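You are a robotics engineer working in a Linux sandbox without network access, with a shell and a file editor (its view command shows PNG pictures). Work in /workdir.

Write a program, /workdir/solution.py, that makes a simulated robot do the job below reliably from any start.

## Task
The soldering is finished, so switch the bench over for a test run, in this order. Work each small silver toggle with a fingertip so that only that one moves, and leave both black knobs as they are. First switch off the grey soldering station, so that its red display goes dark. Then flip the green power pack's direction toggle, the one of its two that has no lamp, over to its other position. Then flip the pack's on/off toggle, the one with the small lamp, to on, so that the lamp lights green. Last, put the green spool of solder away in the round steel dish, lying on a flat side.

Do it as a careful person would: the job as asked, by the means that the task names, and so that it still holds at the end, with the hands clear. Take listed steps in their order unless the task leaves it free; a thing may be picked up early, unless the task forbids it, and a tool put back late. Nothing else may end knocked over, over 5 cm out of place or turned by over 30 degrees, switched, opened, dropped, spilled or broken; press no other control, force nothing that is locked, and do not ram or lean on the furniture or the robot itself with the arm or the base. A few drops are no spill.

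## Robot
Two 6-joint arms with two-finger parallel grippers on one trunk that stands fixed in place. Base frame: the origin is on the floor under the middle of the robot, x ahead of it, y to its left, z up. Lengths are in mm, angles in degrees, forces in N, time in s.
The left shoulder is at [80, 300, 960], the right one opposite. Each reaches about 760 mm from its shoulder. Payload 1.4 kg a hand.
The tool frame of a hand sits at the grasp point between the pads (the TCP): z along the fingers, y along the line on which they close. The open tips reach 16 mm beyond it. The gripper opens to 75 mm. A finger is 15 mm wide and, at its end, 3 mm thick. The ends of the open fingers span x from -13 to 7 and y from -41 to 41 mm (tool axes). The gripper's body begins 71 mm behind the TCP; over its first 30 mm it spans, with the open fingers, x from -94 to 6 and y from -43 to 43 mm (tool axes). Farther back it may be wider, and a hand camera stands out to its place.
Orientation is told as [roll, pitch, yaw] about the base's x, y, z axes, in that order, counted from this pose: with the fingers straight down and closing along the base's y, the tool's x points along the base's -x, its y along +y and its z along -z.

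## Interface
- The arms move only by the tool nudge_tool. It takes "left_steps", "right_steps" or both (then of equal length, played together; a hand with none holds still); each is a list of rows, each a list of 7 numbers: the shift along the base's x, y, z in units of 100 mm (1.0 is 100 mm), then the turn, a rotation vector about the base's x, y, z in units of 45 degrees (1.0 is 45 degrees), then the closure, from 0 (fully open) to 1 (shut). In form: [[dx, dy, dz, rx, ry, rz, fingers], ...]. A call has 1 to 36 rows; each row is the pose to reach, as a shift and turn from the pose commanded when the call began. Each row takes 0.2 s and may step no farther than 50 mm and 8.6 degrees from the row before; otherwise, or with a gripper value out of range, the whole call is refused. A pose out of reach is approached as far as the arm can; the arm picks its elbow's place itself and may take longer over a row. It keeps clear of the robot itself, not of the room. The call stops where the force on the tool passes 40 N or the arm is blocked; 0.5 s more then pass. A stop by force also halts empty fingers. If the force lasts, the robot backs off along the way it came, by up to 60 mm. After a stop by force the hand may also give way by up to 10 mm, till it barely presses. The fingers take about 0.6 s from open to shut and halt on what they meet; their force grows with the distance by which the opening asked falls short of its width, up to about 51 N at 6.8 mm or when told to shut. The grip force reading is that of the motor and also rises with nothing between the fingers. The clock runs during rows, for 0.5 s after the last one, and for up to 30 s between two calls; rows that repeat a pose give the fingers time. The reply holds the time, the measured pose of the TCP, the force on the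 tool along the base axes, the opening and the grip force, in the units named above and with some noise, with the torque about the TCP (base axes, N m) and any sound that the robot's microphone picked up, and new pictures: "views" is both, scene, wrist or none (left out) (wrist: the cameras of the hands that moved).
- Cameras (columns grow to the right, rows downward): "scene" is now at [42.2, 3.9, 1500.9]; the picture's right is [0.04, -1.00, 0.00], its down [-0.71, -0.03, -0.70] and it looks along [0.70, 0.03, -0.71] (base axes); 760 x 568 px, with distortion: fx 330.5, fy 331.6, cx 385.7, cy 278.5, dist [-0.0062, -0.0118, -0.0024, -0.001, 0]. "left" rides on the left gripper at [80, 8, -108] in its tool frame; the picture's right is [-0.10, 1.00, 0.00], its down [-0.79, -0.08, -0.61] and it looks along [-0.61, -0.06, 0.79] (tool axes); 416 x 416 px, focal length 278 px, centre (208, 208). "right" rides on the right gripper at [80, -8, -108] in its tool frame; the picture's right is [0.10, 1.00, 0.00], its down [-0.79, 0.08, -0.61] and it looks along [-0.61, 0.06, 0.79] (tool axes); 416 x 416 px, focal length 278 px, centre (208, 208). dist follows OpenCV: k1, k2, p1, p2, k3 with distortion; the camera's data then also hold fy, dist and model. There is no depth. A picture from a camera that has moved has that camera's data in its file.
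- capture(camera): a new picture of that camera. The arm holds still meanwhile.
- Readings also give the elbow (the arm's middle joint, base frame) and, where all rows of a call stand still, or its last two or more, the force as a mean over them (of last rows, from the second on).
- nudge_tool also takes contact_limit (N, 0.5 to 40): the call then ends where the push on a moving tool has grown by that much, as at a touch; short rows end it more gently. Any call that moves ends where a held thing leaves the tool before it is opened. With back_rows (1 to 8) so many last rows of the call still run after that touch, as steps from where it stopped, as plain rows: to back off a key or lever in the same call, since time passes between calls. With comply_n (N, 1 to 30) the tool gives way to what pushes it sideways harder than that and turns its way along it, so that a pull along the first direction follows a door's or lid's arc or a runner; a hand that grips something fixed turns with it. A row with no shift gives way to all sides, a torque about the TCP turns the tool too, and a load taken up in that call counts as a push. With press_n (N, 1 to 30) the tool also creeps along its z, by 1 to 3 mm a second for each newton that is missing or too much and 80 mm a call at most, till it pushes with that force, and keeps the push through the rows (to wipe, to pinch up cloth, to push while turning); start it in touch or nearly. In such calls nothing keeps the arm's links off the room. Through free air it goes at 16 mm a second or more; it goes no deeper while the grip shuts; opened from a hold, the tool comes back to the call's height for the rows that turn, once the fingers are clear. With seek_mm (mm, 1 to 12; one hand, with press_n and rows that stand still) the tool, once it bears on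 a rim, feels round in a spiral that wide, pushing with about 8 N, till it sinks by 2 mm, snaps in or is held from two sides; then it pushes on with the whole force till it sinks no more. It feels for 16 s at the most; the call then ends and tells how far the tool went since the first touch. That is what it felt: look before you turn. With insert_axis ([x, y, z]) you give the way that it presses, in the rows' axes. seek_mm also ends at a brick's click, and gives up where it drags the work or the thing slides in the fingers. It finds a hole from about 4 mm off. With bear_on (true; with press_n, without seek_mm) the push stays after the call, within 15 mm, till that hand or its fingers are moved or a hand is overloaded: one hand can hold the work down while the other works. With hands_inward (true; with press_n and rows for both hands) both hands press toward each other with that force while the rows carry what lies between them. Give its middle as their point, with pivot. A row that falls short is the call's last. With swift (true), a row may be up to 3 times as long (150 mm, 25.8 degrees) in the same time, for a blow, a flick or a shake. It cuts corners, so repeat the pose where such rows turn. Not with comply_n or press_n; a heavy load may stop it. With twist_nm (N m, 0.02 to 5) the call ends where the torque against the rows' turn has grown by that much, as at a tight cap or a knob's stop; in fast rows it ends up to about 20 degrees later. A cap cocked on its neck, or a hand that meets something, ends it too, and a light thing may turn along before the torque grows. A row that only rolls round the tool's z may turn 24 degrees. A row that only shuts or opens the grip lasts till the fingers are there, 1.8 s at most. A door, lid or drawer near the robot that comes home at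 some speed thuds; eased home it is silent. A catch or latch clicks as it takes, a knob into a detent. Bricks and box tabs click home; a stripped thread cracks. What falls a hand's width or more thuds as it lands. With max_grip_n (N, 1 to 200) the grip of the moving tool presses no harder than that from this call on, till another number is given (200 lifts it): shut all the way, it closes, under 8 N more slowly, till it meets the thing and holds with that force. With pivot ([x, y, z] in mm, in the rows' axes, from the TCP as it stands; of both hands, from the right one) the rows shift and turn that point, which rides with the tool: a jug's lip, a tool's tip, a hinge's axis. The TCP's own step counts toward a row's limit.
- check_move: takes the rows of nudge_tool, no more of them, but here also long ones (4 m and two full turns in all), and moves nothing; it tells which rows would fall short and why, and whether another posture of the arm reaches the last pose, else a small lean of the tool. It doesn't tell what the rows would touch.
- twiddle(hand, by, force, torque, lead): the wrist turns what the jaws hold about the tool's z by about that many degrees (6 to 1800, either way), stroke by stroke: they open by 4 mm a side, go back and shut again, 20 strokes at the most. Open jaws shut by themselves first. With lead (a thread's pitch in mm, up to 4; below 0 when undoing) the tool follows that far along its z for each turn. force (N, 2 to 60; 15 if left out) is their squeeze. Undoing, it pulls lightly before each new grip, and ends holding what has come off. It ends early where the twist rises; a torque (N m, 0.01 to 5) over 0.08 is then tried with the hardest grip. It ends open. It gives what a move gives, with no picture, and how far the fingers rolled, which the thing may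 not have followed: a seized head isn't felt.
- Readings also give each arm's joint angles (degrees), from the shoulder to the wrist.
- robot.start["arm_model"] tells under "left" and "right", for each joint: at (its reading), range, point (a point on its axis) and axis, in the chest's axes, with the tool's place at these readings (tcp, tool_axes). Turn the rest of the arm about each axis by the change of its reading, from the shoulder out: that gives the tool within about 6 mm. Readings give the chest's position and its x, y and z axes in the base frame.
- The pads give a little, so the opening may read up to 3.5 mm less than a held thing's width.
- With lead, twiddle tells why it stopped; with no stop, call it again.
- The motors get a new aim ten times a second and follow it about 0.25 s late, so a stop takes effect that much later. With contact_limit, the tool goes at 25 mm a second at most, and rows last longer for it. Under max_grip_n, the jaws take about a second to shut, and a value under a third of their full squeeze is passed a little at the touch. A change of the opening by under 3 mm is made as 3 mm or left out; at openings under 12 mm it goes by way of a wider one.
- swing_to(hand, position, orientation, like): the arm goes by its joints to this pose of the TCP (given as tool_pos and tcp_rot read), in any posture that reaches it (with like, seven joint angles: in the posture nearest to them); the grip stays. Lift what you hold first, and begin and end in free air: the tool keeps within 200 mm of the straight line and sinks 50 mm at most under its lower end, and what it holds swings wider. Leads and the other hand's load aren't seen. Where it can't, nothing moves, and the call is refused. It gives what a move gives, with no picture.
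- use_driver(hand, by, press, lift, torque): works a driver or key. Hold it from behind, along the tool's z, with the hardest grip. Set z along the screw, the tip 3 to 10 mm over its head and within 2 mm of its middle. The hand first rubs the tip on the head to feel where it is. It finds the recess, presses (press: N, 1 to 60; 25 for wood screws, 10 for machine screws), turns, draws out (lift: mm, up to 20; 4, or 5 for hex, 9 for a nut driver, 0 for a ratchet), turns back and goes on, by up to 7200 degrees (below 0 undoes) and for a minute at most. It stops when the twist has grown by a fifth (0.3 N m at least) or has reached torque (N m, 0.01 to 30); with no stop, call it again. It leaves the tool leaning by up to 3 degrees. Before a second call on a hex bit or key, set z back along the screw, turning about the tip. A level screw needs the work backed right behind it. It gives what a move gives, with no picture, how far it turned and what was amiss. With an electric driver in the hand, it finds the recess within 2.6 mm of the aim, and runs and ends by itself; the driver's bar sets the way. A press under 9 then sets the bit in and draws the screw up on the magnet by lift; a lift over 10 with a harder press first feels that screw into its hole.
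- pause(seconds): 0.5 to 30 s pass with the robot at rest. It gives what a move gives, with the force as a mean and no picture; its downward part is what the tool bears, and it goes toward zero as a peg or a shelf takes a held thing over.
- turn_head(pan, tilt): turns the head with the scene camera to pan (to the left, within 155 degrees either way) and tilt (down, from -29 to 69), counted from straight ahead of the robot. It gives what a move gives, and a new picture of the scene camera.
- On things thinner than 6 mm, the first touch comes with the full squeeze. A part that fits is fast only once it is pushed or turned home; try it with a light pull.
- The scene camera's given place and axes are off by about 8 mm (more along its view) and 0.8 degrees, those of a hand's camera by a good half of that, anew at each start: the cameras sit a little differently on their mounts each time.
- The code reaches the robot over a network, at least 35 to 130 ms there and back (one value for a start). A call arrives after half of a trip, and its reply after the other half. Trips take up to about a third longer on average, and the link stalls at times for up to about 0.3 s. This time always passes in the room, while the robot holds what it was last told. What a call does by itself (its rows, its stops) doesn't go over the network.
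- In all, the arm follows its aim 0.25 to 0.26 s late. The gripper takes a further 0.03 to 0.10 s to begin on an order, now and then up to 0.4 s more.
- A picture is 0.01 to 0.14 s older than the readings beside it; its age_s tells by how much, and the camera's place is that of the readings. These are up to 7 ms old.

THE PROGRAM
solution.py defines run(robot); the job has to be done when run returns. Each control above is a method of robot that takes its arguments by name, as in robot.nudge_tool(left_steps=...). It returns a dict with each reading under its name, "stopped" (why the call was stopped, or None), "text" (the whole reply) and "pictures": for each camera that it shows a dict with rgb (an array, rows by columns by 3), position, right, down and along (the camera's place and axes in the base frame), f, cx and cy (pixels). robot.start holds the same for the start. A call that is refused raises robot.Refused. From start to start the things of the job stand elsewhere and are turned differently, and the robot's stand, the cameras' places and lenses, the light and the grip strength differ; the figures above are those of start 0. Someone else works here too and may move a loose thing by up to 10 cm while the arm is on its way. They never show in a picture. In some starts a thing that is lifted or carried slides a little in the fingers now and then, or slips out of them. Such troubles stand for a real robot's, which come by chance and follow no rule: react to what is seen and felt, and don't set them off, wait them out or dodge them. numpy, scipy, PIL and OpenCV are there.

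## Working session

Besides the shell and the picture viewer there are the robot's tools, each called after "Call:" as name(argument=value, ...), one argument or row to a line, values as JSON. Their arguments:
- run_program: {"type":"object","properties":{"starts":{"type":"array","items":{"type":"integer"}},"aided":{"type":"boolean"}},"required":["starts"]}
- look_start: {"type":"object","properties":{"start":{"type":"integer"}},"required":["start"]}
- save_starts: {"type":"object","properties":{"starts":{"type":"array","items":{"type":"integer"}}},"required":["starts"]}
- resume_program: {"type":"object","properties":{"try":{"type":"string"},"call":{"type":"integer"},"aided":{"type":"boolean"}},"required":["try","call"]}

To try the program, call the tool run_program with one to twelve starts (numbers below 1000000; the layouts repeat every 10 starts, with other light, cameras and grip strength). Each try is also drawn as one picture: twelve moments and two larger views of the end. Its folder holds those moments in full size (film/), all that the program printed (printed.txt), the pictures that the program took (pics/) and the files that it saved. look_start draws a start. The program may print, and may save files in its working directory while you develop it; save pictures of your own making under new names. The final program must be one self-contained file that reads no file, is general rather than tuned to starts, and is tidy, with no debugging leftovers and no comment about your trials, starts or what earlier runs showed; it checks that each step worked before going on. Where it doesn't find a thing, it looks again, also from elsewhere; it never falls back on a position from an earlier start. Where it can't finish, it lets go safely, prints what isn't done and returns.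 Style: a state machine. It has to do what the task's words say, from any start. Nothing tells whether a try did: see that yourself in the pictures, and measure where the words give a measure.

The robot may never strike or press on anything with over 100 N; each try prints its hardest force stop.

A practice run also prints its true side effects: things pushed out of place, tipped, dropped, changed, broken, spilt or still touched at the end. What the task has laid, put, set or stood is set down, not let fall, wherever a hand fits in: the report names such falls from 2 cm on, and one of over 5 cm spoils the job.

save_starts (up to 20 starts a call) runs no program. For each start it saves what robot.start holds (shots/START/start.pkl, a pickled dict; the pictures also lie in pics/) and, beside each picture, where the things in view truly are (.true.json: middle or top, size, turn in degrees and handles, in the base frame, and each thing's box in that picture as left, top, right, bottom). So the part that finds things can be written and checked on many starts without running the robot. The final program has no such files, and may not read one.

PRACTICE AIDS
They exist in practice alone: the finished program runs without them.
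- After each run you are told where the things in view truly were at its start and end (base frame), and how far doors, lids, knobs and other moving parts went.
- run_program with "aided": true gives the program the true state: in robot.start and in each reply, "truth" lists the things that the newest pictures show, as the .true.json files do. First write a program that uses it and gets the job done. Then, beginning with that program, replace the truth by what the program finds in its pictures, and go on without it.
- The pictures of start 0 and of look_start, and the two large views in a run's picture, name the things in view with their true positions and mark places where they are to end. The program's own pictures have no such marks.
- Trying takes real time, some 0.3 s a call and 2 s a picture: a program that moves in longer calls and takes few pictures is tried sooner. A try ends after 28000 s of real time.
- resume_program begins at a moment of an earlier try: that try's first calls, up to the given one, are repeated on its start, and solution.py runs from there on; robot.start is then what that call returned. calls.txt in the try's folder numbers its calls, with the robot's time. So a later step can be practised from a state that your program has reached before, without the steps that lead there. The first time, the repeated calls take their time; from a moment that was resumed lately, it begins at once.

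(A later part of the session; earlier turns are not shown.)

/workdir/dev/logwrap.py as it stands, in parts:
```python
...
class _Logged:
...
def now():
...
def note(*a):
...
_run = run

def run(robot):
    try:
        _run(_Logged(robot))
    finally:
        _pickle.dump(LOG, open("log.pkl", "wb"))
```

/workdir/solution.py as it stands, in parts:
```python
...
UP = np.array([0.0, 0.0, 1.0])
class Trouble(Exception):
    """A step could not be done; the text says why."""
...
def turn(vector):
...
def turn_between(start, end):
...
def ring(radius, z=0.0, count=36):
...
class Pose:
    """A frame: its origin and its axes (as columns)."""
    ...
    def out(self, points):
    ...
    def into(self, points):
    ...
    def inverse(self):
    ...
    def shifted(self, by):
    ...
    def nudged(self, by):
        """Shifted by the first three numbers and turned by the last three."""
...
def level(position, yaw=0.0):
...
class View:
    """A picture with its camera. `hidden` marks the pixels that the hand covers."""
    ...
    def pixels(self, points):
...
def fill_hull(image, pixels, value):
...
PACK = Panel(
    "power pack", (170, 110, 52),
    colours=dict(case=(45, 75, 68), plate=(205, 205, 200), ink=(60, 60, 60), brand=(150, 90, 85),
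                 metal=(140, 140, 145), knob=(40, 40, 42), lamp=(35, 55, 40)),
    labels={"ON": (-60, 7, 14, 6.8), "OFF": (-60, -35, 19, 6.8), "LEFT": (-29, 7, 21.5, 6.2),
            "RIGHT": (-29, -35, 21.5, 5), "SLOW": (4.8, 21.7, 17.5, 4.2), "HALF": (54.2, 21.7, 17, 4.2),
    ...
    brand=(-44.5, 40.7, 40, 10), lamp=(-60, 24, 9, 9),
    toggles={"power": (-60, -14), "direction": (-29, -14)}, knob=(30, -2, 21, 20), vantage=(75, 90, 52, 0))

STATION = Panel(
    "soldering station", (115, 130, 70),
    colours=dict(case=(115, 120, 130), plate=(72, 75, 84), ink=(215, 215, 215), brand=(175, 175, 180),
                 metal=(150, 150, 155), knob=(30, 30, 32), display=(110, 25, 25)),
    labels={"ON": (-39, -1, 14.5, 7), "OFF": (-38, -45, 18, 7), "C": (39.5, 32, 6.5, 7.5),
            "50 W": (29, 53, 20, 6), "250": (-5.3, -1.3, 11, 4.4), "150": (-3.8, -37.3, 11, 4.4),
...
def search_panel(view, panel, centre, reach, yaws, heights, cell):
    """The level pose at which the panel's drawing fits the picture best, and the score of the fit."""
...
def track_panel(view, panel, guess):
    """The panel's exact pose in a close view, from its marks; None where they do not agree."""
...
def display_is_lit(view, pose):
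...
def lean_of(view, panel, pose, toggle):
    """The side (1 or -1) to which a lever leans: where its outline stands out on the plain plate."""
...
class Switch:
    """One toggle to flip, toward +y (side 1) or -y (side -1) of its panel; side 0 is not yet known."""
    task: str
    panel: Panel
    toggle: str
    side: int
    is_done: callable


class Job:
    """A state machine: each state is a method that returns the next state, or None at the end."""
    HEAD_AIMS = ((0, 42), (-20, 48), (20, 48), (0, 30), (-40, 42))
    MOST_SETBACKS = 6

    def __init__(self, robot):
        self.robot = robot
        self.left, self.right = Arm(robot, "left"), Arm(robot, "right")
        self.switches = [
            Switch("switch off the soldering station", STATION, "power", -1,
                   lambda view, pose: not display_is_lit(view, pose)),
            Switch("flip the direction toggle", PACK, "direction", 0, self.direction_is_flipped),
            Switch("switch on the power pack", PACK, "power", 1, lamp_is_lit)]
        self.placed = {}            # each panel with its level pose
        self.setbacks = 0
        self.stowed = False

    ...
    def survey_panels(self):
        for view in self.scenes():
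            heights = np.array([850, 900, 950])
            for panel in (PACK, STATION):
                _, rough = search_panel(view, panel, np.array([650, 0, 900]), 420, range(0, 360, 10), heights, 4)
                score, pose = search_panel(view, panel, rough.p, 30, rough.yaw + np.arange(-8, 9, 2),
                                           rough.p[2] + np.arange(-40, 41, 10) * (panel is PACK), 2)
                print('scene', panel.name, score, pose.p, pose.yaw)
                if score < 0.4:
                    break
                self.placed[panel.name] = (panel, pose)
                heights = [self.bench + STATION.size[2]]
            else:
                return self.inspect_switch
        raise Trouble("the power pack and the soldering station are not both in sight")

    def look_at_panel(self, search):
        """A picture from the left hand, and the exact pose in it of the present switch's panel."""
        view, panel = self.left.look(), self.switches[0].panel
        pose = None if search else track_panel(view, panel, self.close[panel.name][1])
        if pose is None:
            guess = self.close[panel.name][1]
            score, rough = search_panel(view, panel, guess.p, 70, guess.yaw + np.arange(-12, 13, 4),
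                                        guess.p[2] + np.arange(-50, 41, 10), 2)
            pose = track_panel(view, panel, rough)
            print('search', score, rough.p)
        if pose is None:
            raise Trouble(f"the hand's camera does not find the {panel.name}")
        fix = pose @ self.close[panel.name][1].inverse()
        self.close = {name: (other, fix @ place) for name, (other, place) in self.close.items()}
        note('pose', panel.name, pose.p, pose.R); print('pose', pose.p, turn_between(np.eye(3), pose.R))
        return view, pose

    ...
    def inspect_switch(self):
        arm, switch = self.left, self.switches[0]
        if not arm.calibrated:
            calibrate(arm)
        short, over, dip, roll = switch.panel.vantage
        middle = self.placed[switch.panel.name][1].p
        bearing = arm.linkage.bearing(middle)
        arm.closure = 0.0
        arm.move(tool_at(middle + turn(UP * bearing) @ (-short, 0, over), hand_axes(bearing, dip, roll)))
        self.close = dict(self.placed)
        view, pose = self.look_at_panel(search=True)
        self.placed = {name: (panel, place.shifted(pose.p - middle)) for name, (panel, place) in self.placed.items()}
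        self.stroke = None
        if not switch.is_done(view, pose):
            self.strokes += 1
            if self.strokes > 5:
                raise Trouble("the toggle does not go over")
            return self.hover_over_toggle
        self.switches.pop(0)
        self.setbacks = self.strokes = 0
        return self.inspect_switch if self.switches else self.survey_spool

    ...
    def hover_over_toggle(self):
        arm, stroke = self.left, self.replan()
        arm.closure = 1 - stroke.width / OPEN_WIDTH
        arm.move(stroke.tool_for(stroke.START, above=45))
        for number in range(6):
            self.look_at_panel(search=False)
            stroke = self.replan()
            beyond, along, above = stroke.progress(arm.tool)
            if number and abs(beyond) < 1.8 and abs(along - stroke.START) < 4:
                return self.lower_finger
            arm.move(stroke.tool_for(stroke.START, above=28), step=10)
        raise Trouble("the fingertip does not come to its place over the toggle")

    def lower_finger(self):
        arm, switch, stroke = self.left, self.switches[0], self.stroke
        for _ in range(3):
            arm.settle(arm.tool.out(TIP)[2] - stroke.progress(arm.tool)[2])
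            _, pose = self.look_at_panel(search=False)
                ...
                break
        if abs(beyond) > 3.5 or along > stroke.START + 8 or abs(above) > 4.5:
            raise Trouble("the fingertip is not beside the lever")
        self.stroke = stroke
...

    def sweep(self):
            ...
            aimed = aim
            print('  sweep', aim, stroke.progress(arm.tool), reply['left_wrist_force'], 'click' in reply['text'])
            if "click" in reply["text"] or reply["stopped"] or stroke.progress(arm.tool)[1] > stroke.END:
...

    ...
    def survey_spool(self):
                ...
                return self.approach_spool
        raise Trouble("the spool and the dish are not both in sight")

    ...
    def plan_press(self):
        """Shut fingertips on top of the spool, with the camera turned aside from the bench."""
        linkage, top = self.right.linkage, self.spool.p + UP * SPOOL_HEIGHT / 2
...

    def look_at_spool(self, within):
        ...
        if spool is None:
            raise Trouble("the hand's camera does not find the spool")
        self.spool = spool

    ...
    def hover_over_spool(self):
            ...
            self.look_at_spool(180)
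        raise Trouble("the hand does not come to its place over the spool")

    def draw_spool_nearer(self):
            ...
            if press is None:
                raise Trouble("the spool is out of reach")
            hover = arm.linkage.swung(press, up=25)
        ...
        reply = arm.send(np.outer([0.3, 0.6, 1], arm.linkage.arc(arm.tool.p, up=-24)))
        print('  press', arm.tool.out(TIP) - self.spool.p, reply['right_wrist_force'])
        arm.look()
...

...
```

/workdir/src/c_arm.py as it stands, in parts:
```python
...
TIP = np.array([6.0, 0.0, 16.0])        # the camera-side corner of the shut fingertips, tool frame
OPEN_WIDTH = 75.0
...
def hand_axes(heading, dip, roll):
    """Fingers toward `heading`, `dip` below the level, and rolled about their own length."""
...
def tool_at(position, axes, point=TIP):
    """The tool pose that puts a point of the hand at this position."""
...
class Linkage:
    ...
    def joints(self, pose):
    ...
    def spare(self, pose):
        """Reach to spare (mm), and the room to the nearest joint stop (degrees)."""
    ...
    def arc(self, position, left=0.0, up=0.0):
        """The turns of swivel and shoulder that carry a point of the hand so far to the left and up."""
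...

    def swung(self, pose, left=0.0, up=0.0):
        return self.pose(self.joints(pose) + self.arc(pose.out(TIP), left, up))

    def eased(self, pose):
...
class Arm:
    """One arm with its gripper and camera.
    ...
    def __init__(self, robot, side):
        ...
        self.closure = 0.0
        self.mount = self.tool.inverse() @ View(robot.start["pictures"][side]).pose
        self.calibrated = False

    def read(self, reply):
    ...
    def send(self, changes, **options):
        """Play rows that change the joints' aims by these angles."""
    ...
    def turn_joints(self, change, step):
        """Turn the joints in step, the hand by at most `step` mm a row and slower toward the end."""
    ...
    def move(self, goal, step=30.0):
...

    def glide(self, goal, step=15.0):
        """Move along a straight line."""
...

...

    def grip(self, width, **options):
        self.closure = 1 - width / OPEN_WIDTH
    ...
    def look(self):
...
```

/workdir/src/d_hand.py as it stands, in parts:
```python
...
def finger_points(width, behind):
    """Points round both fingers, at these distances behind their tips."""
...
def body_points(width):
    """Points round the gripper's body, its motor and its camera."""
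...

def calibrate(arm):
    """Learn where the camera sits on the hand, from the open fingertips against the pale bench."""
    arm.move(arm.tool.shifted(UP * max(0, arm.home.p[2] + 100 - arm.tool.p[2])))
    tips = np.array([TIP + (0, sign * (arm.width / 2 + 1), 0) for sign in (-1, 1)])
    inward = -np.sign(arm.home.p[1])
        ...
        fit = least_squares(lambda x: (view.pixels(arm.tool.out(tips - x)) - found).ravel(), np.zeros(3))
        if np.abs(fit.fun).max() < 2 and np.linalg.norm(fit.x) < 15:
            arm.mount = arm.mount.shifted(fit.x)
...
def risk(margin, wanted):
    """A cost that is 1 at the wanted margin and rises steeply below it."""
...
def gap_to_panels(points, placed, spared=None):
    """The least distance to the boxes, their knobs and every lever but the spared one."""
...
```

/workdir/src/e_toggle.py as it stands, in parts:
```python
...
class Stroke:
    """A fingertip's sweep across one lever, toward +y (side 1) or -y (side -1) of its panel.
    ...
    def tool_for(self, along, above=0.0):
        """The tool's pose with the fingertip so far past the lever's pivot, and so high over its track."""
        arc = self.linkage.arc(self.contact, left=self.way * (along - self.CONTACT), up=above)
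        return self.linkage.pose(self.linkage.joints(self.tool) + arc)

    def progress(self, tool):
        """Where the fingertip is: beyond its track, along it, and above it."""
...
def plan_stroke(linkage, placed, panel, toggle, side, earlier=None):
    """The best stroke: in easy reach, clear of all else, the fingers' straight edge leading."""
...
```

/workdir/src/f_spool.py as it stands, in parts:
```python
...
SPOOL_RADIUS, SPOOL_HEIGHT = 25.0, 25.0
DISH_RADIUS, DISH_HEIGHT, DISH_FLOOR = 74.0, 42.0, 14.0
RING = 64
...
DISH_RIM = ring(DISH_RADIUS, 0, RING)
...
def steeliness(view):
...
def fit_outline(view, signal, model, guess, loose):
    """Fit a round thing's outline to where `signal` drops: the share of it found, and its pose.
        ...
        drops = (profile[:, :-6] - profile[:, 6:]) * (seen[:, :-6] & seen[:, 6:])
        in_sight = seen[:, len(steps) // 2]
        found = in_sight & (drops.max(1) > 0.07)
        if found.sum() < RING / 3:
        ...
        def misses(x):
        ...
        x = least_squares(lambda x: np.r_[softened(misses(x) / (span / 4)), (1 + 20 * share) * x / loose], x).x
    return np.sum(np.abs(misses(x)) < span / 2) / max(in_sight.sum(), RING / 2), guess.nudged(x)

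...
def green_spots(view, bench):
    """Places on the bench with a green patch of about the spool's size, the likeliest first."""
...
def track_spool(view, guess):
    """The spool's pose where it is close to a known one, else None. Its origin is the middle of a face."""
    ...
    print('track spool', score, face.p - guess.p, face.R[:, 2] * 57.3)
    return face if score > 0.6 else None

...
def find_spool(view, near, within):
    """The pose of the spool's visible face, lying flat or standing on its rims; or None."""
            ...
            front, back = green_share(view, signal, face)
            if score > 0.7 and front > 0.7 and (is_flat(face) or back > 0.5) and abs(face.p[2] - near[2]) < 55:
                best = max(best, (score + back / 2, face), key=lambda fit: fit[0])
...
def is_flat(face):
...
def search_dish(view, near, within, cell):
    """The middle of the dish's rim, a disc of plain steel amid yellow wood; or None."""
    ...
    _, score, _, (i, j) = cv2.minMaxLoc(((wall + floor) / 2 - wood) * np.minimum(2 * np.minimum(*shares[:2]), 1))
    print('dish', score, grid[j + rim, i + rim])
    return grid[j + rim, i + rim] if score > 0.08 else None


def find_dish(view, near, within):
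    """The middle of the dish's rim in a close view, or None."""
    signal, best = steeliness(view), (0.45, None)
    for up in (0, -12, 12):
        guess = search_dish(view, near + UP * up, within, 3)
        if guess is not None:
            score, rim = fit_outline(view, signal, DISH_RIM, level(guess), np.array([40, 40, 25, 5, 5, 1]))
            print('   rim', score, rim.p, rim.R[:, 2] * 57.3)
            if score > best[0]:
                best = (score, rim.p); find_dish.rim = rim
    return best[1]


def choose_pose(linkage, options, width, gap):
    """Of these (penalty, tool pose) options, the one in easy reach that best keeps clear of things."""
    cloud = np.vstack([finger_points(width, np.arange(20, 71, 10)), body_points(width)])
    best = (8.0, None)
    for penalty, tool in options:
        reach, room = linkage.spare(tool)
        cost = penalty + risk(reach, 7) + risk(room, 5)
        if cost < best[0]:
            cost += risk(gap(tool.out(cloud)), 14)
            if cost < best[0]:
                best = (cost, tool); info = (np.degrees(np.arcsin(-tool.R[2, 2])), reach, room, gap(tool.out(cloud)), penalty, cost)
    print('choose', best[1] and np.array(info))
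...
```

View /workdir/dev/v.png

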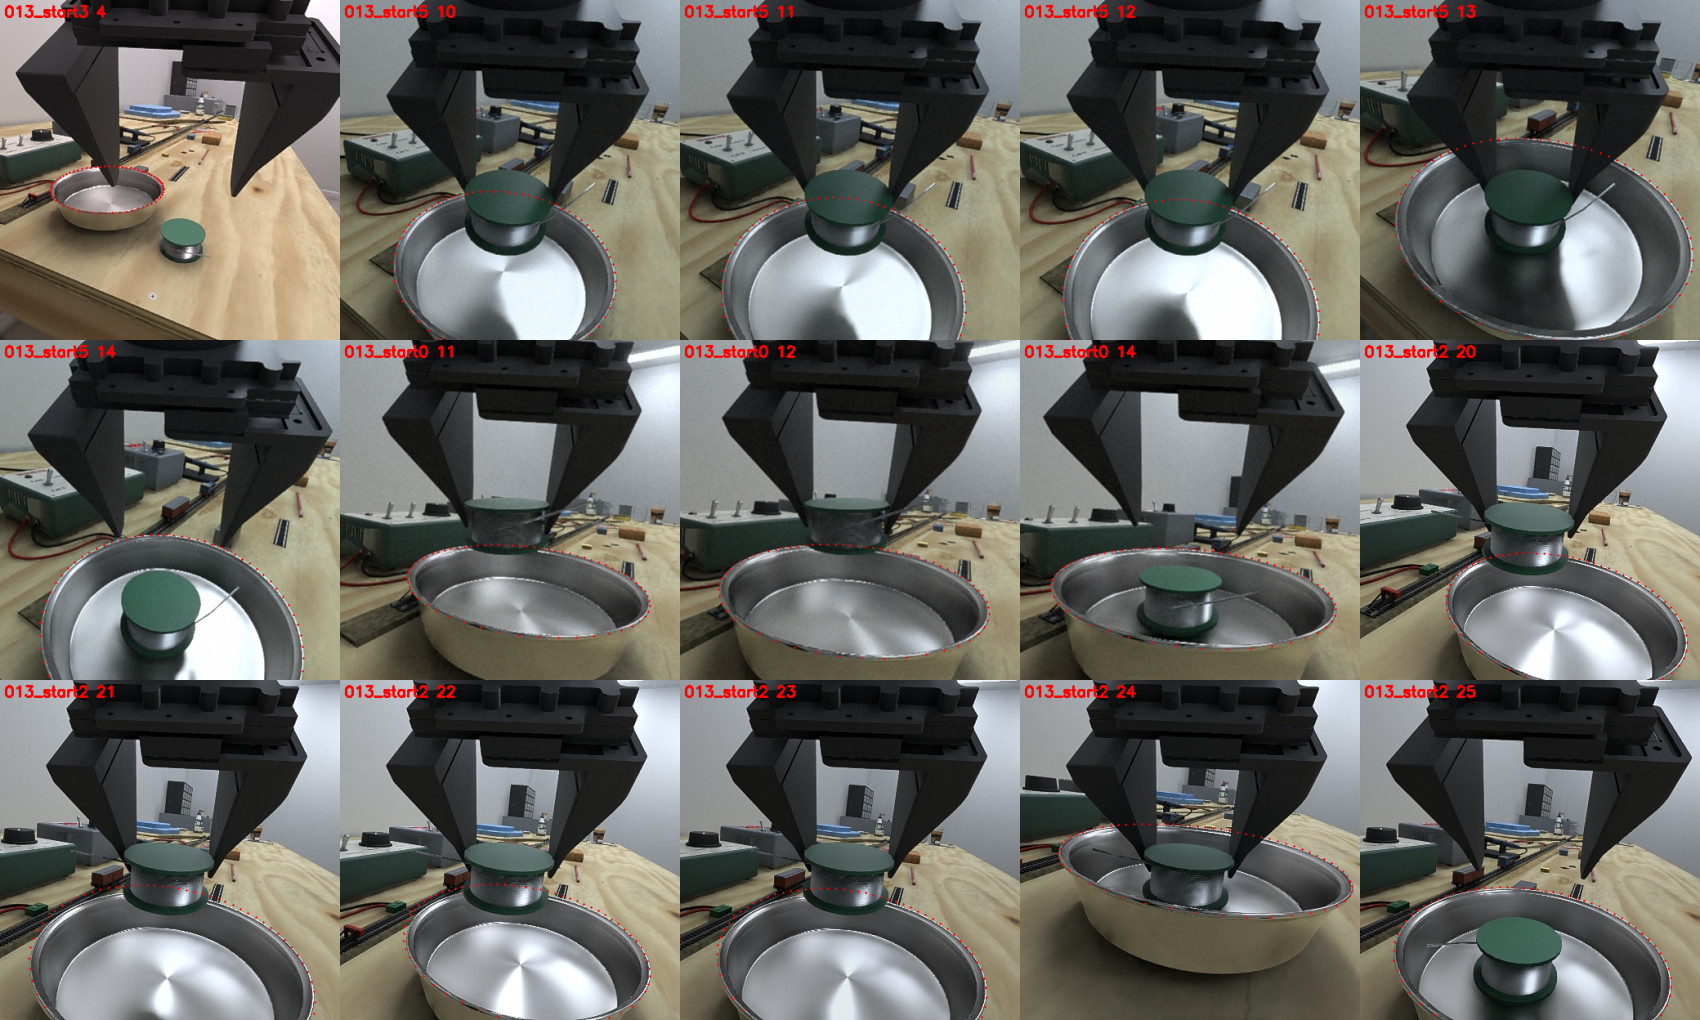

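```bash
cd /workdir && python3 - <<'E'
s=open('src/f_spool.py').read()
s=s.replace("        in_sight = seen[:, len(steps) // 2]\n        found = in_sight & (drops.max(1) > 0.07)","        found = seen[:, len(steps) // 2] & (drops.max(1) > 0.07)")
s=s.replace("np.sum(np.abs(misses(x)) < span / 2) / max(in_sight.sum(), RING / 2)","np.sum(np.abs(misses(x)) < span / 2) / RING")
s=s.replace("return face if score > 0.6 else None","return face if score > 0.5 else None")
s=s.replace("if score > 0.7 and front","if score > 0.6 and front")
i=s.index('def find_dish')
s=s[:i]+'''def find_dish(view, near, within):
    """The pose of the dish's rim in a close view, or None. `near` also tells how the bench lies."""
    signal, best = steeliness(view), (0.33, None)
    for up in (0, -12, 12):
        guess = search_dish(view, near.p + UP * up, within, 3)
        if guess is not None:
            fit = fit_outline(view, signal, DISH_RIM, Pose(guess, near.R), np.array([150, 150, 100, 1, 1, 1]))
            best = max(best, fit, key=lambda fit: fit[0])
    print('find dish', round(best[0], 2), best[1] and (best[1].p, best[1].R[:, 2] * 57.3))
    return best[1]


def choose_pose(linkage, options, width, gap):
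    """Of these (penalty, tool pose) options, the one in easy reach that best keeps clear; or None."""
    cloud = np.vstack([finger_points(width, np.arange(10, 71, 10)), body_points(width)])
    best = (10.0, None)
    for penalty, tool in options:
        reach, room = linkage.spare(tool)
        cost = penalty + risk(reach, 7) + risk(room, 5)
        if cost < best[0]:
            best = min(best, (cost + risk(gap(tool.out(cloud)), 10), tool), key=lambda option: option[0])
    if best[1]: print('choose', np.array([np.degrees(np.arcsin(-best[1].R[2, 2])), *linkage.spare(best[1]), gap(best[1].out(cloud)), best[0]]))
    return best[1]
'''
s=s.replace("    print('dish', score, grid[j + rim, i + rim])\n","    if cell > 3: print('dish', score, grid[j + rim, i + rim])\n")
s=s.replace("return grid[j + rim, i + rim] if score > 0.08 else None","return grid[j + rim, i + rim] if score > 0.06 else None")
open('src/f_spool.py','w').write(s)

s=open('src/c_arm.py').read()
i=s.index('    def glide(');j=s.index('    def grip(')
s=s[:i]+'''    def glide(self, goal):
        """Move along a straight line, in short legs."""
        start = self.tool
        legs = int(np.linalg.norm(goal.p - start.p) / 100) + 1
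        for share in np.arange(1, legs + 1) / legs:
            self.move(start.nudged(share * np.r_[goal.p - start.p, turn_between(start.R, goal.R)]), step=20.0)
            print('   leg', self.width, self.tool.p)

    def rise(self, by):
        """Lift or lower the fingertips by the shoulder alone, with the rest of the arm held stiff."""
        self.turn_joints(self.linkage.arc(self.tool.out(TIP), up=by), step=10.0)

    def settle(self, height, within=2.0):
        """Bring the fingertips to this height."""
        for _ in range(5):
            miss = height - self.tool.out(TIP)[2]
            if abs(miss) < within:
                return
            self.rise(miss + 0.15 * max(-miss, 0))
            if miss < -12 and height - self.tool.out(TIP)[2] < miss + 2:
                self.rise(-miss)
                raise Trouble("something is under the fingers")

    def push(self, left=0.0, up=0.0):
        """Swing the aim of the stiff arm, whether the hand can follow or not; return the reply."""
        change = self.linkage.arc(self.tool.out(TIP), left, up)
        return self.send(np.outer(np.linspace(0, 1, int(abs(left) / 3 + abs(up) / 6) + 2)[1:], change))

'''+s[j:]
open('src/c_arm.py','w').write(s)

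s=open('src/e_toggle.py').read()
s=s.replace('''        arc = self.linkage.arc(self.contact, left=self.way * (along - self.CONTACT), up=above)
        return self.linkage.pose(self.linkage.joints(self.tool) + arc)
''','''        return self.linkage.swung(self.tool, self.way * (along - self.CONTACT), above, self.finger)
''')
open('src/e_toggle.py','w').write(s)
s=open('src/c_arm.py').read()
s=s.replace('''    def swung(self, pose, left=0.0, up=0.0):
        return self.pose(self.joints(pose) + self.arc(pose.out(TIP), left, up))
''','''    def swung(self, pose, left=0.0, up=0.0, point=TIP):
        return self.pose(self.joints(pose) + self.arc(pose.out(point), left, up))
''')
open('src/c_arm.py','w').write(s)
s=open('src/d_hand.py').read()
s=s.replace("np.linalg.norm(fit.x) < 15","np.linalg.norm(fit.x) < 20")
s=s.replace('''    arm.move(arm.tool.shifted(UP * max(0, arm.home.p[2] + 100 - arm.tool.p[2])))
''','''    lift_clear(arm)
    arm.closure = 0.0
''')
s=s.replace("arm.width / 2 + 1, 0)","OPEN_WIDTH / 2 + 1, 0)").replace("(arm.width / 2 + 1)","(OPEN_WIDTH / 2 + 1)")
s=s.replace('''def calibrate(arm):''','''def lift_clear(arm):
    """Raise the hand above all that stands on the bench."""
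    lacking = arm.home.p[2] + 100 - arm.tool.p[2]
    if lacking > 10:
        arm.rise(lacking)


def calibrate(arm):''')
open('src/d_hand.py','w').write(s)
E
cat > src/g_job.py <<'E'


# ---------------------------------------------------------------- the job

GRIP = np.array([-5.0, 0.0, 0.0])       # where the middle of the spool's upper face is held, tool frame
CARRY = DISH_HEIGHT + 20                # the spool travels this high over the bench


@dataclass
class Switch:
    """One toggle to flip, toward +y (side 1) or -y (side -1) of its panel; side 0 is not yet known."""
    task: str
    panel: Panel
    toggle: str
    side: int
    light_shows_done: callable = None
    done: bool = False

    def check(self, view, pose):
        if self.light_shows_done:
            self.done = self.light_shows_done(view, pose)
        else:
            lean = lean_of(view, self.panel, pose, self.toggle)
            self.side = self.side or -lean
            self.done = lean == self.side


class Job:
    """A state machine: each state is a method that returns the next state, or None at the end."""
    HEAD_AIMS = ((0, 42), (-20, 48), (20, 48), (0, 30), (-40, 42))
    VIEW_SHIFTS = (0, -12, 12)
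    MOST_SETBACKS = 7

    def __init__(self, robot):
        self.robot = robot
        self.left, self.right = Arm(robot, "left"), Arm(robot, "right")
        self.switches = [
            Switch("switch off the soldering station", STATION, "power", -1,
                   lambda view, pose: not display_is_lit(view, pose)),
            Switch("flip the direction toggle", PACK, "direction", 0),
            Switch("switch on the power pack", PACK, "power", 1, lamp_is_lit)]
        self.placed = {}            # each panel with its level pose
        self.close = {}             # the same, as the left hand's camera sees them from where it is
        self.stroke = None
        self.spool = None           # the pose of the spool's visible face, where it lay last
        self.held = None            # the same in the tool frame, while the hand has it
        self.dish = None            # the pose of the dish's rim
        self.stowed = False
        self.setbacks = 0           # since the last finished step
        self.tries = 0              # strokes or draws since the last finished step or setback

    def run(self):
        state = self.survey_panels
        while state:
            try:
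                print('STATE', state.__name__, now())
                state = state()
            except (Trouble, self.robot.Refused) as trouble:
                print(f"Setback in {state.__name__}: {trouble}")
                self.setbacks, self.tries = self.setbacks + 1, 0
                state = (self.recover if self.setbacks <= self.MOST_SETBACKS
                         else self.give_up if self.setbacks <= self.MOST_SETBACKS + 2 else None)
        for switch in self.switches:
            if not switch.done:
                print(f"Not done: {switch.task}")
        if not self.stowed:
            print("Not done: put the spool in the dish")

    @property
    def switch(self):
        """The first switch that is still to be flipped."""
        return next((switch for switch in self.switches if not switch.done), None)

    @property
    def view_shift(self):
        """After a setback, things are looked at from another side."""
        return self.VIEW_SHIFTS[self.setbacks % len(self.VIEW_SHIFTS)]

    def scenes(self):
        for number in range(len(self.HEAD_AIMS)):
            pan, tilt = self.HEAD_AIMS[(number + self.setbacks) % len(self.HEAD_AIMS)]
            yield View(self.robot.turn_head(pan=pan, tilt=tilt)["pictures"]["scene"])

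    def count_try(self, failure):
        self.tries += 1
        if self.tries > 3:
            raise Trouble(failure)

    # -------- the toggles

    def survey_panels(self):
        for view in self.scenes():
            heights = self.left.home.p[2] + np.array([-35, 15, 65])
            for panel in (PACK, STATION):
                _, rough = search_panel(view, panel, np.array([650, 0, heights[-1]]), 420, range(0, 360, 10), heights, 4)
                score, pose = search_panel(view, panel, rough.p, 30, rough.yaw + np.arange(-8, 9, 2),
                                           rough.p[2] + np.arange(-40, 41, 10) * (panel is PACK), 2)
                print('scene', panel.name, round(score, 2), pose.p, pose.yaw)
                if score < 0.4:
                    break
                self.placed[panel.name] = (panel, pose)
                heights = [pose.p[2] - PACK.size[2] + STATION.size[2]]
            else:
                return self.inspect_panel
        raise Trouble("the power pack and the soldering station are not both in sight")

    def look_at_panel(self, search):
        """A picture from the left hand, and the exact pose in it of the present switch's panel."""
        view, panel = self.left.look(), self.switch.panel
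        guess = self.close[panel.name][1]
        pose = None if search else track_panel(view, panel, guess)
        if pose is None:
            score, rough = search_panel(view, panel, guess.p, 70, guess.yaw + np.arange(-12, 13, 4),
                                        guess.p[2] + np.arange(-50, 41, 10), 2)
            pose = track_panel(view, panel, rough)
            print('search', round(score, 2), rough.p)
        if pose is None:
            raise Trouble(f"the hand's camera does not find the {panel.name}")
        fix = pose @ guess.inverse()
        self.close = {name: (other, fix @ place) for name, (other, place) in self.close.items()}
        note('pose', panel.name, pose.p, pose.R); print('pose', pose.p, turn_between(np.eye(3), pose.R))
        return view, pose

    def inspect_panel(self):
        """Look at the present panel from close by, and see which of its switches are right."""
        arm, before = self.left, self.switch
        panel = before.panel
        if not arm.calibrated:
            calibrate(arm)
        short, over, dip, roll = panel.vantage
        middle = self.placed[panel.name][1].p
        bearing = arm.linkage.bearing(middle)
        arm.closure = 0.0
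        arm.move(tool_at(middle + turn(UP * bearing) @ (-short, self.view_shift, over), hand_axes(bearing, dip, roll)))
        self.close, self.stroke = dict(self.placed), None
        view, pose = self.look_at_panel(search=True)
        self.placed = {name: (other, place.shifted(pose.p - middle)) for name, (other, place) in self.placed.items()}
        for switch in self.switches:
            if switch.panel is panel:
                switch.check(view, pose)
        if before.done:
            self.setbacks = self.tries = 0
        if self.switch is None:
            return self.survey_spool
        if self.switch.panel is not panel:
            return self.inspect_panel
        self.count_try("the toggle does not go over")
        return self.hover_over_toggle

    def replan_stroke(self):
        switch = self.switch
        self.stroke = plan_stroke(self.left.linkage, self.close, switch.panel, switch.toggle, switch.side, self.stroke)
        print('  plan', np.array(self.stroke.info), 'progress', self.stroke.progress(self.left.tool))
        return self.stroke

    def hover_over_toggle(self):
        arm, stroke = self.left, self.replan_stroke()
        arm.closure = 1 - stroke.width / OPEN_WIDTH
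        arm.move(stroke.tool_for(stroke.START, above=45))
        for number in range(6):
            self.look_at_panel(search=False)
            stroke = self.replan_stroke()
            beyond, along, _ = stroke.progress(arm.tool)
            if number and abs(beyond) < 1.8 and abs(along - stroke.START) < 4:
                return self.lower_finger
            arm.move(stroke.tool_for(stroke.START, above=28), step=10)
        raise Trouble("the fingertip does not come to its place over the toggle")

    def lower_finger(self):
        arm, switch, stroke = self.left, self.switch, self.stroke
        for _ in range(3):
            arm.settle(arm.tool.out(TIP)[2] - stroke.progress(arm.tool)[2])
            _, pose = self.look_at_panel(search=False)
            stroke = Stroke(arm.linkage, switch.panel, pose, switch.toggle, switch.side, stroke.width, stroke.posture)
            beyond, along, above = stroke.progress(arm.tool)
            print('  progress', stroke.progress(arm.tool))
            if abs(above) < 3:
                break
        if abs(beyond) > 3.5 or along > stroke.START + 8 or abs(above) > 4.5:
            raise Trouble("the fingertip is not beside the lever")
        self.stroke = stroke
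        return self.flip_toggle

    def flip_toggle(self):
        """Push ever harder until the toggle clicks, ease off, and lift the finger out."""
        arm, stroke = self.left, self.stroke
        aimed = stroke.progress(arm.tool)[1]
        for aim in (13, 18, 23, 28):
            reply = arm.push(left=stroke.way * (aim - aimed))
            aimed, along = aim, stroke.progress(arm.tool)[1]
            print('  sweep', aim, stroke.progress(arm.tool), reply['left_wrist_force'], 'click' in reply['text'])
            if "click" in reply["text"] or reply["stopped"] or along > stroke.END:
                break
        arm.push(left=stroke.way * (along - aimed - 6 * (along < 10)))
        print('  eased', stroke.progress(arm.tool))
        arm.rise(50)
        return self.inspect_panel

    # -------- the spool

    def survey_spool(self):
        """Find the dish, and the spool unless the hand has it, with the arms out of the way."""
        self.clear_view()
        bench = self.placed[PACK.name][1].p[2] - PACK.size[2]
        for view in self.scenes():
            dish = search_dish(view, self.placed[PACK.name][1].p - UP * (PACK.size[2] - DISH_HEIGHT), 500, 4)
            spots = [place for place in green_spots(view, bench)
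                     if gap_to_panels(place[None], self.placed.values()) > 30
                     and np.linalg.norm(place - self.right.linkage.points[1]) < 850]
            print('spots', spots)
            if dish is not None and self.held:
                self.dish = Pose(np.r_[dish[:2], self.dish.p[2]], self.dish.R)
                return self.carry_spool
            if dish is not None and spots:
                self.spool, self.dish = level(spots[self.setbacks // 2 % len(spots)]), level(dish)
                return self.approach_spool
        raise Trouble("the spool and the dish are not both in sight")

    def clear_view(self):
        for arm in (self.left, self.right):
            lift_clear(arm)
        for arm in (self.left, self.right):
            if not self.held:
                arm.closure = 0.0
                arm.move(Pose(arm.home.p + UP * 130, hand_axes(0, 75, 0)))
        aside = -35 if not self.held else -5
        self.right.turn_joints(np.eye(6)[0] * self.right.linkage.signs[0] * (aside - self.right.linkage.bearing(self.right.tool.p)), 30)

    def look_at_spool(self):
        """Find the spool in the hand's camera, and the dish too where it stands near."""
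        view = self.right.look()
        spool = find_spool(view, self.spool.p, 180)
        if spool is None:
            raise Trouble("the hand's camera does not find the spool")
        self.spool = spool
        if np.linalg.norm(spool.p - self.dish.p) < 200:
            self.dish = find_dish(view, Pose(self.dish.p, spool.R if is_flat(spool) else np.eye(3)), 60) or self.dish
        return view

    def spool_is_in_dish(self):
        return np.linalg.norm(self.dish.into(self.spool.p)[:2]) < DISH_RADIUS - SPOOL_RADIUS

    def gap_to_things(self, points, floor):
        """The least distance to the panels, the dish, and the plane through `floor`."""
        x, y, z = self.dish.into(points).T
        to_wall = np.abs(np.hypot(x, y) - DISH_RADIUS + 3 - np.clip(z, -25, 0) * 0.4) - 3
        to_dish = np.hypot(np.maximum(to_wall, 0), np.maximum(z, 0)).min()
        return min(to_dish, floor.into(points)[:, 2].min(), gap_to_panels(points, self.placed.values()))

    def plan_over_spool(self, options, width):
        floor = self.spool @ level(-UP * SPOOL_HEIGHT)
        return choose_pose(self.right.linkage, options, width, lambda points: self.gap_to_things(points, floor))

    def plan_grasp(self):
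        """Level jaws that reach well down both sides of the spool; None where there is no such pose."""
        bearing = self.right.linkage.bearing(self.spool.p)
        return self.plan_over_spool((
            ((aside / 40) ** 2 + ((66 - dip) / 15) ** 2,
             tool_at(self.spool.p, self.spool.R @ hand_axes(bearing + aside, dip, 0), GRIP))
            for aside, dip in product(range(-60, 61, 10), range(66, 45, -2))), OPEN_WIDTH)

    def plan_press(self):
        """Shut fingertips on top of the spool, with the camera turned aside from the bench."""
        bearing = self.right.linkage.bearing(self.spool.p)
        return self.plan_over_spool((
            ((8 - past) / 8 + (45 - dip) / 25,
             tool_at(self.spool.p + turn(UP * bearing)[:, 0] * past, self.spool.R @ hand_axes(bearing, dip, 80)))
            for past, dip in product((8, 2, -4, -10), range(44, 10, -2))), 0.0)

    def approach_spool(self):
        arm = self.right
        if not arm.calibrated:
            calibrate(arm)
        bearing = arm.linkage.bearing(self.spool.p) + 2 * self.view_shift
        arm.closure = 0.0
        arm.move(tool_at(self.spool.p + turn(UP * bearing) @ (-75, 0, 75), hand_axes(bearing, 64, 0)))
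        self.look_at_spool()
        if not is_flat(self.spool):
            raise Trouble("the spool is not flat")
        return self.hover_over_spool

    def hover(self, plan, point, above):
        """Bring the hand over a planned pose, such that the shoulder alone can lower it there.

        The plan is made anew after each look; the result is the pose to be reached, or None.
        """
        arm = self.right
        for number in range(6):
            goal = plan()
            if goal is None:
                return None
            landing = arm.linkage.swung(arm.tool, up=(goal.out(point) - arm.tool.out(point))[2], point=point)
            print('  off', goal.out(point) - landing.out(point), turn_between(landing.R, goal.R))
            if (np.linalg.norm((goal.out(point) - landing.out(point))[:2]) < 4
                    and np.linalg.norm(turn_between(landing.R, goal.R)) < 6):
                return landing
            arm.move(arm.linkage.swung(goal, up=above + 15 * (number == 0)), step=20)
            self.look_at_spool()
        raise Trouble("the hand does not come to its place over the spool")

    def hover_over_spool(self):
        self.grasp = self.hover(self.plan_grasp, GRIP, 45)
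        return self.grip_spool if self.grasp else self.draw_spool_nearer

    def draw_spool_nearer(self):
        """Slide a spool that lies too far off for a good grip toward the robot, under a fingertip."""
        arm = self.right
        self.count_try("the spool does not come nearer")
        arm.closure = 1.0
        if self.hover(self.plan_press, TIP, 25) is None:
            raise Trouble("the spool is out of reach")
        arm.rise(self.spool.p[2] - arm.tool.out(TIP)[2])
        print('  touch', arm.tool.out(TIP) - self.spool.p)
        reply = arm.push(up=-45)
        print('  press', arm.tool.out(TIP) - self.spool.p, reply['right_wrist_force'])
        start = arm.tool
        outward, left, _ = turn(UP * arm.linkage.bearing(self.spool.p)).T
        stretch = np.clip(np.linalg.norm(self.spool.p - arm.linkage.points[1]) - 550, 40, 120)
        reply = arm.send([arm.linkage.joints(tool_at(start.out(TIP) - outward * way, turn(left * way / 8) @ start.R)) - arm.joints
                  for way in np.linspace(0, stretch, 21)[1:]])
        print('  drawn', stretch, arm.tool.out(TIP) - self.spool.p, reply['right_wrist_force'])
        self.spool = self.spool.shifted(arm.tool.p - start.p)
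        arm.push(up=35)
        arm.rise(60)
        return self.approach_spool

    def grip_spool(self):
        arm = self.right
        arm.settle(self.grasp.out(TIP)[2], within=3)
        spool = track_spool(arm.look(), self.spool)
        if spool is None:
            raise Trouble("the spool is not between the fingers")
        print('  in jaws', arm.tool.into(spool.p) - GRIP)
        arm.settle(arm.tool.out(TIP)[2] + (spool.p - arm.tool.out(GRIP))[2], within=3)
        arm.grip(0, max_grip_n=5); print('light', arm.width)
        arm.grip(0, max_grip_n=200)
        print('  width', arm.width)
        self.spool, self.held = spool, arm.tool.inverse() @ spool
        self.look_at_load()
        if np.abs(self.held.p - GRIP).max() > 9:
            self.release()
            raise Trouble("the fingers have the spool by its edge only")
        self.dish = Pose(np.r_[self.dish.p[:2], spool.p[2] - SPOOL_HEIGHT + DISH_HEIGHT], spool.R)
        arm.settle(arm.tool.out(TIP)[2] + CARRY, within=8)
        return self.carry_spool

    def check_hold(self):
        if abs(self.right.width - 2 * SPOOL_RADIUS) > 5:
            self.held = None
            raise Trouble("the spool is not in the fingers")

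    def look_at_load(self):
        """See how the spool sits in the fingers. The picture comes back with the spool marked as hidden."""
        arm = self.right
        view = arm.look()
        self.check_hold()
        face = track_spool(view, arm.tool @ self.held)
        if face:
            self.held = arm.tool.inverse() @ face
        print('  held', arm.width, self.held.p - GRIP)
        covered = np.uint8(view.hidden)
        fill_hull(covered, view.pixels((arm.tool @ self.held).out(np.vstack([ring(SPOOL_RADIUS + 2, z) for z in (0, -SPOOL_HEIGHT)]))), 1)
        view.hidden = covered > 0
        return view

    def plan_rest(self):
        """The pose in which the held spool lies flat in the middle of the dish."""
        floor = self.dish @ level(UP * (DISH_FLOOR - DISH_HEIGHT))
        bearing = self.right.linkage.bearing(floor.p)
        dip = np.degrees(np.arcsin(-self.held.R[2, 2]))
        goal = choose_pose(self.right.linkage, (
            ((aside / 40) ** 2 + (tilt / 4) ** 2,
             tool_at(floor.out(UP * SPOOL_HEIGHT), floor.R @ hand_axes(bearing + aside, dip + tilt, 0), self.held.p))
            for aside, tilt in product(range(-60, 61, 10), range(-12, 13, 2))),
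            60.0, lambda points: self.gap_to_things(points, self.dish @ level(-UP * DISH_HEIGHT)))
        if goal is None:
            raise Trouble("the hand cannot reach into the dish")
        return goal

    def carry_spool(self):
        arm = self.right
        for number in range(5):
            goal = self.plan_rest()
            over = arm.linkage.swung(goal, up=CARRY - DISH_FLOOR)
            print('  off', over.p - arm.tool.p, turn_between(arm.tool.R, over.R))
            if number and np.linalg.norm((over.p - arm.tool.p)[:2]) < 9 and np.linalg.norm(turn_between(arm.tool.R, over.R)) < 8:
                self.rest = goal
                return self.set_down
            arm.glide(over)
            dish = find_dish(self.look_at_load(), self.dish, 130)
            if dish is None:
                raise Trouble("the hand's camera does not find the dish")
            self.dish = dish
        raise Trouble("the hand does not come to its place over the dish")

    def lower_load(self, height):
        """Lower the held spool until it bears on something; return how far above `height` that is."""
        arm = self.right
        arm.rise(height + 4 - arm.tool.out(TIP)[2])
        arm.push(up=-6)
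        for _ in range(8):
            before = arm.tool.p[2]
            reply = arm.push(up=-10)
            print('  down', round(arm.tool.out(TIP)[2] - height, 1), arm.width, reply['right_wrist_force'])
            if before - arm.tool.p[2] < 2.5:
                arm.push(up=12)
                return arm.tool.out(TIP)[2] - height
        raise Trouble("nothing bears the spool")

    def release(self):
        self.right.grip(2 * SPOOL_RADIUS + 14)
        self.held = None

    def set_down(self):
        above = self.lower_load(self.rest.out(TIP)[2])
        self.check_hold()
        if above > 15:
            raise Trouble("the spool does not come down to the floor of the dish")
        self.spool = self.right.tool @ self.held
        self.release()
        self.right.rise(70)
        return self.inspect_dish

    def inspect_dish(self):
        self.right.grip(OPEN_WIDTH)
        self.look_at_spool()
        print('  in dish', self.dish.into(self.spool.p))
        if not (is_flat(self.spool) and self.spool_is_in_dish()):
            raise Trouble("the spool does not lie flat in the dish")
        self.stowed = True
        return self.withdraw

    # -------- setbacks and the end

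    def recover(self):
        if self.held:
            self.right.look()
            self.check_hold()
        if self.stowed:
            return self.withdraw
        if self.switch is None:
            return self.survey_spool
        self.clear_view()
        return self.survey_panels

    def give_up(self):
        return None

    def withdraw(self):
        for arm in (self.left, self.right):
            lift_clear(arm)
            arm.closure = 0.0
            arm.move(Pose(arm.home.p + UP * 130, hand_axes(0, 75, 0)))


def run(robot):
    Job(robot).run()
E
cat > build.sh <<'E'
cd /workdir; cat src/[a-g]_*.py dev/logwrap.py > solution.py
if [ "$1" = spool ]; then cat >> solution.py <<'F'
def _skip(self):
    for s in self.switches: s.done = True
    return self.survey_spool
Job.inspect_panel = _skip
F
fi
python3 -c "import solution"
E
python3 - <<'E'
s=open('/workdir/dev/logwrap.py').read()
s=s.replace('''def run(robot):
    try:
        _run(_Logged(robot))
    finally:
''','''_print = print
_lines = []


def print(*a):
    line = " ".join(str(x) for x in a)
    _lines.append(line)
    if line.startswith(("Setback", "Not done", "!")):
        _print(line)


def run(robot):
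    try:
        _run(_Logged(robot))
    finally:
        open("debug.txt", "w").write("\\n".join(_lines) + "\\n")
''')
open('/workdir/dev/logwrap.py','w').write(s)
E
sh build.sh spool
```

```text
(no output)
```

Call:
run_program(
  starts=[2,3,6],
  aided=true,
)

```text
start 2: the program ran to its end; ended at 119 s after 67 calls; force stops 0; side effects: none; picture: runs/014_start2/film.png
truly, at the start (base frame, mm): direction switch middle [611.0, 42.0, 914.0], turned to -0.0 degrees (shut 0.0, open 40.0); power pack switch middle [580.0, 42.0, 914.0], turned to -0.0 degrees (shut 0.0, open 40.0); spool of solder middle [740.0, -391.0, 866.0], turned 128.0 degrees; parts dish top [553.0, -203.0, 864.0], turned -169.0 degrees; power pack cord middle [538.0, 298.0, 863.0]; steel parts dish middle [553.0, -203.0, 871.0], turned -169.0 degrees; power pack plug middle [520.0, 448.0, 960.0], turned 0.0 degrees; soldering station plug middle [630.0, 448.0, 960.0], turned 0.0 degrees; soldering station cord middle [690.0, 303.0, 862.0]; red feeder wire middle [546.0, 3.0, 854.0]; steel gluing weight middle [700.0, -150.0, 860.0], turned 0.0 degrees; black feeder wire middle [568.0, -4.0, 854.0]; power pack middle [640.0, 60.0, 876.0], turned 0.0 degrees; throttle knob middle [670.0, 58.0, 911.0], turned to 0.0 degrees (shut 0.0, open 270.0); brown box van middle [700.0, -69.0, 869.0], turned 0.0 degrees; medium track section middle [780.0, -215.0, 851.0], turned 0.0 degrees
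truly, at the end (base frame, mm): direction switch middle [611.0, 42.0, 914.0], turned to -0.0 degrees (shut 0.0, open 40.0); power pack switch middle [580.0, 42.0, 914.0], turned to -0.0 degrees (shut 0.0, open 40.0); spool of solder middle [548.0, -196.0, 880.0], turned 179.0 degrees; parts dish top [553.0, -203.0, 864.0], turned -170.0 degrees; power pack cord middle [538.0, 298.0, 863.0]; steel parts dish middle [553.0, -203.0, 871.0], turned -170.0 degrees; soldering station plug middle [630.0, 448.0, 960.0], turned 0.0 degrees; soldering station cord middle [690.0, 303.0, 862.0]; red feeder wire middle [546.0, 3.0, 854.0]; steel gluing weight middle [700.0, -150.0, 860.0], turned 0.0 degrees; power pack middle [640.0, 60.0, 876.0], turned 0.0 degrees; black feeder wire middle [568.0, -4.0, 854.0]; throttle knob middle [670.0, 58.0, 911.0], turned to 0.0 degrees (shut 0.0, open 270.0); brown box van middle [700.0, -69.0, 869.0], turned 0.0 degrees; medium track section middle [780.0, -215.0, 851.0], turned 0.0 degrees
truly, parts that move: direction switch turns from 0 (shut) to 40 (open) degrees: -0 at the start, -0 to -0 on the way, -0 at the end; power pack switch turns from 0 (shut) to 40 (open) degrees: -0 at the start, -0 to -0 on the way, -0 at the end; throttle knob turns from 0 (shut) to 270 (open) degrees: 0 at the start, 0 to 0 on the way, 0 at the end; soldering station switch turns from 0 (shut) to 40 (open) degrees: 40 at the start, 40 to 40 on the way, 40 at the end

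start 3: the program ran to its end; ended at 83 s after 47 calls; force stops 0; side effects: none; picture: runs/014_start3/film.png
truly, at the start (base frame, mm): power pack switch middle [580.0, 142.0, 914.0], turned to -0.0 degrees (shut 0.0, open 40.0); spool of solder middle [535.0, -202.0, 866.0], turned -103.0 degrees; parts dish top [570.0, -75.0, 864.0], turned 0.0 degrees; power pack cord middle [538.0, 398.0, 863.0]; red feeder wire middle [546.0, 103.0, 854.0]; black feeder wire middle [568.0, 96.0, 854.0]; power pack middle [640.0, 160.0, 876.0], turned 0.0 degrees; steel parts dish middle [570.0, -75.0, 871.0], turned 0.0 degrees; throttle knob middle [670.0, 158.0, 911.0], turned to 0.0 degrees (shut 0.0, open 270.0); soldering station cord middle [690.0, 403.0, 862.0]; soldering station plug middle [630.0, 548.0, 960.0], turned 0.0 degrees; steel gluing weight middle [700.0, -50.0, 860.0], turned 0.0 degrees; brown box van middle [700.0, 31.0, 869.0], turned 0.0 degrees; medium track section middle [780.0, -115.0, 851.0], turned 0.0 degrees
truly, at the end (base frame, mm): soldering station switch middle [797.0, 161.0, 932.0], turned to 40.0 degrees (shut 0.0, open 40.0); power pack switch middle [580.0, 142.0, 914.0], turned to -0.0 degrees (shut 0.0, open 40.0); spool of solder middle [568.0, -83.0, 880.0], turned -109.0 degrees; parts dish top [570.0, -75.0, 864.0], turned 0.0 degrees; power pack cord middle [538.0, 398.0, 863.0]; power pack plug middle [520.0, 548.0, 960.0], turned 0.0 degrees; red feeder wire middle [546.0, 103.0, 854.0]; black feeder wire middle [568.0, 96.0, 854.0]; power pack middle [640.0, 160.0, 876.0], turned 0.0 degrees; throttle knob middle [670.0, 158.0, 911.0], turned to 0.0 degrees (shut 0.0, open 270.0); steel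 parts dish middle [570.0, -75.0, 871.0], turned 0.0 degrees; soldering station plug middle [630.0, 548.0, 960.0], turned 0.0 degrees; soldering station cord middle [690.0, 403.0, 862.0]; steel gluing weight middle [700.0, -50.0, 860.0], turned 0.0 degrees; brown box van middle [700.0, 31.0, 869.0], turned 0.0 degrees
truly, parts that move: power pack switch turns from 0 (shut) to 40 (open) degrees: -0 at the start, -0 to -0 on the way, -0 at the end; throttle knob turns from 0 (shut) to 270 (open) degrees: 0 at the start, 0 to 0 on the way, 0 at the end; direction switch turns from 0 (shut) to 40 (open) degrees: -0 at the start, -0 to -0 on the way, -0 at the end; soldering station switch turns from 0 (shut) to 40 (open) degrees: 40 at the start, 40 to 40 on the way, 40 at the end

start 6: the program ran to its end; ended at 95 s after 55 calls; force stops 0; side effects: none; picture: runs/014_start6/film.png
truly, at the start (base frame, mm): spool of solder middle [694.0, -347.0, 866.0], turned -37.0 degrees; parts dish top [538.0, -155.0, 864.0], turned -176.0 degrees; power pack cord middle [538.0, 298.0, 863.0]; power pack plug middle [520.0, 448.0, 960.0], turned 0.0 degrees; steel parts dish middle [538.0, -155.0, 871.0], turned -176.0 degrees; soldering station cord middle [690.0, 303.0, 862.0]; red feeder wire middle [546.0, 3.0, 854.0]; steel gluing weight middle [700.0, -150.0, 860.0], turned 0.0 degrees; power pack middle [640.0, 60.0, 876.0], turned 0.0 degrees; black feeder wire middle [568.0, -4.0, 854.0]; throttle knob middle [670.0, 58.0, 911.0], turned to 0.0 degrees (shut 0.0, open 270.0); brown box van middle [700.0, -69.0, 869.0], turned 0.0 degrees; medium track section middle [780.0, -215.0, 851.0], turned 0.0 degrees
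truly, at the end (base frame, mm): spool of solder middle [550.0, -155.0, 880.0], turned 8.0 degrees; parts dish top [538.0, -155.0, 864.0], turned -176.0 degrees; power pack cord middle [538.0, 298.0, 863.0]; steel parts dish middle [538.0, -155.0, 871.0], turned -176.0 degrees; soldering station cord middle [690.0, 303.0, 862.0]; power pack middle [640.0, 60.0, 876.0], turned 0.0 degrees; red feeder wire middle [546.0, 3.0, 854.0]; steel gluing weight middle [700.0, -150.0, 860.0], turned 0.0 degrees; black feeder wire middle [568.0, -4.0, 854.0]; throttle knob middle [670.0, 58.0, 911.0], turned to 0.0 degrees (shut 0.0, open 270.0); brown box van middle [700.0, -69.0, 869.0], turned 0.0 degrees; medium track section middle [780.0, -215.0, 851.0], turned 0.0 degrees
truly, parts that move: throttle knob turns from 0 (shut) to 270 (open) degrees: 0 at the start, 0 to 0 on the way, 0 at the end; soldering station switch turns from 0 (shut) to 40 (open) degrees: 40 at the start, 40 to 40 on the way, 40 at the end; temperature knob turns from 0 (shut) to 270 (open) degrees: 0 at the start, 0 to 0 on the way, 0 at the end; direction switch turns from 0 (shut) to 40 (open) degrees: -0 at the start, -0 to -0 on the way, -0 at the end; power pack switch turns from 0 (shut) to 40 (open) degrees: -0 at the start, -0 to -0 on the way, -0 at the end
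```

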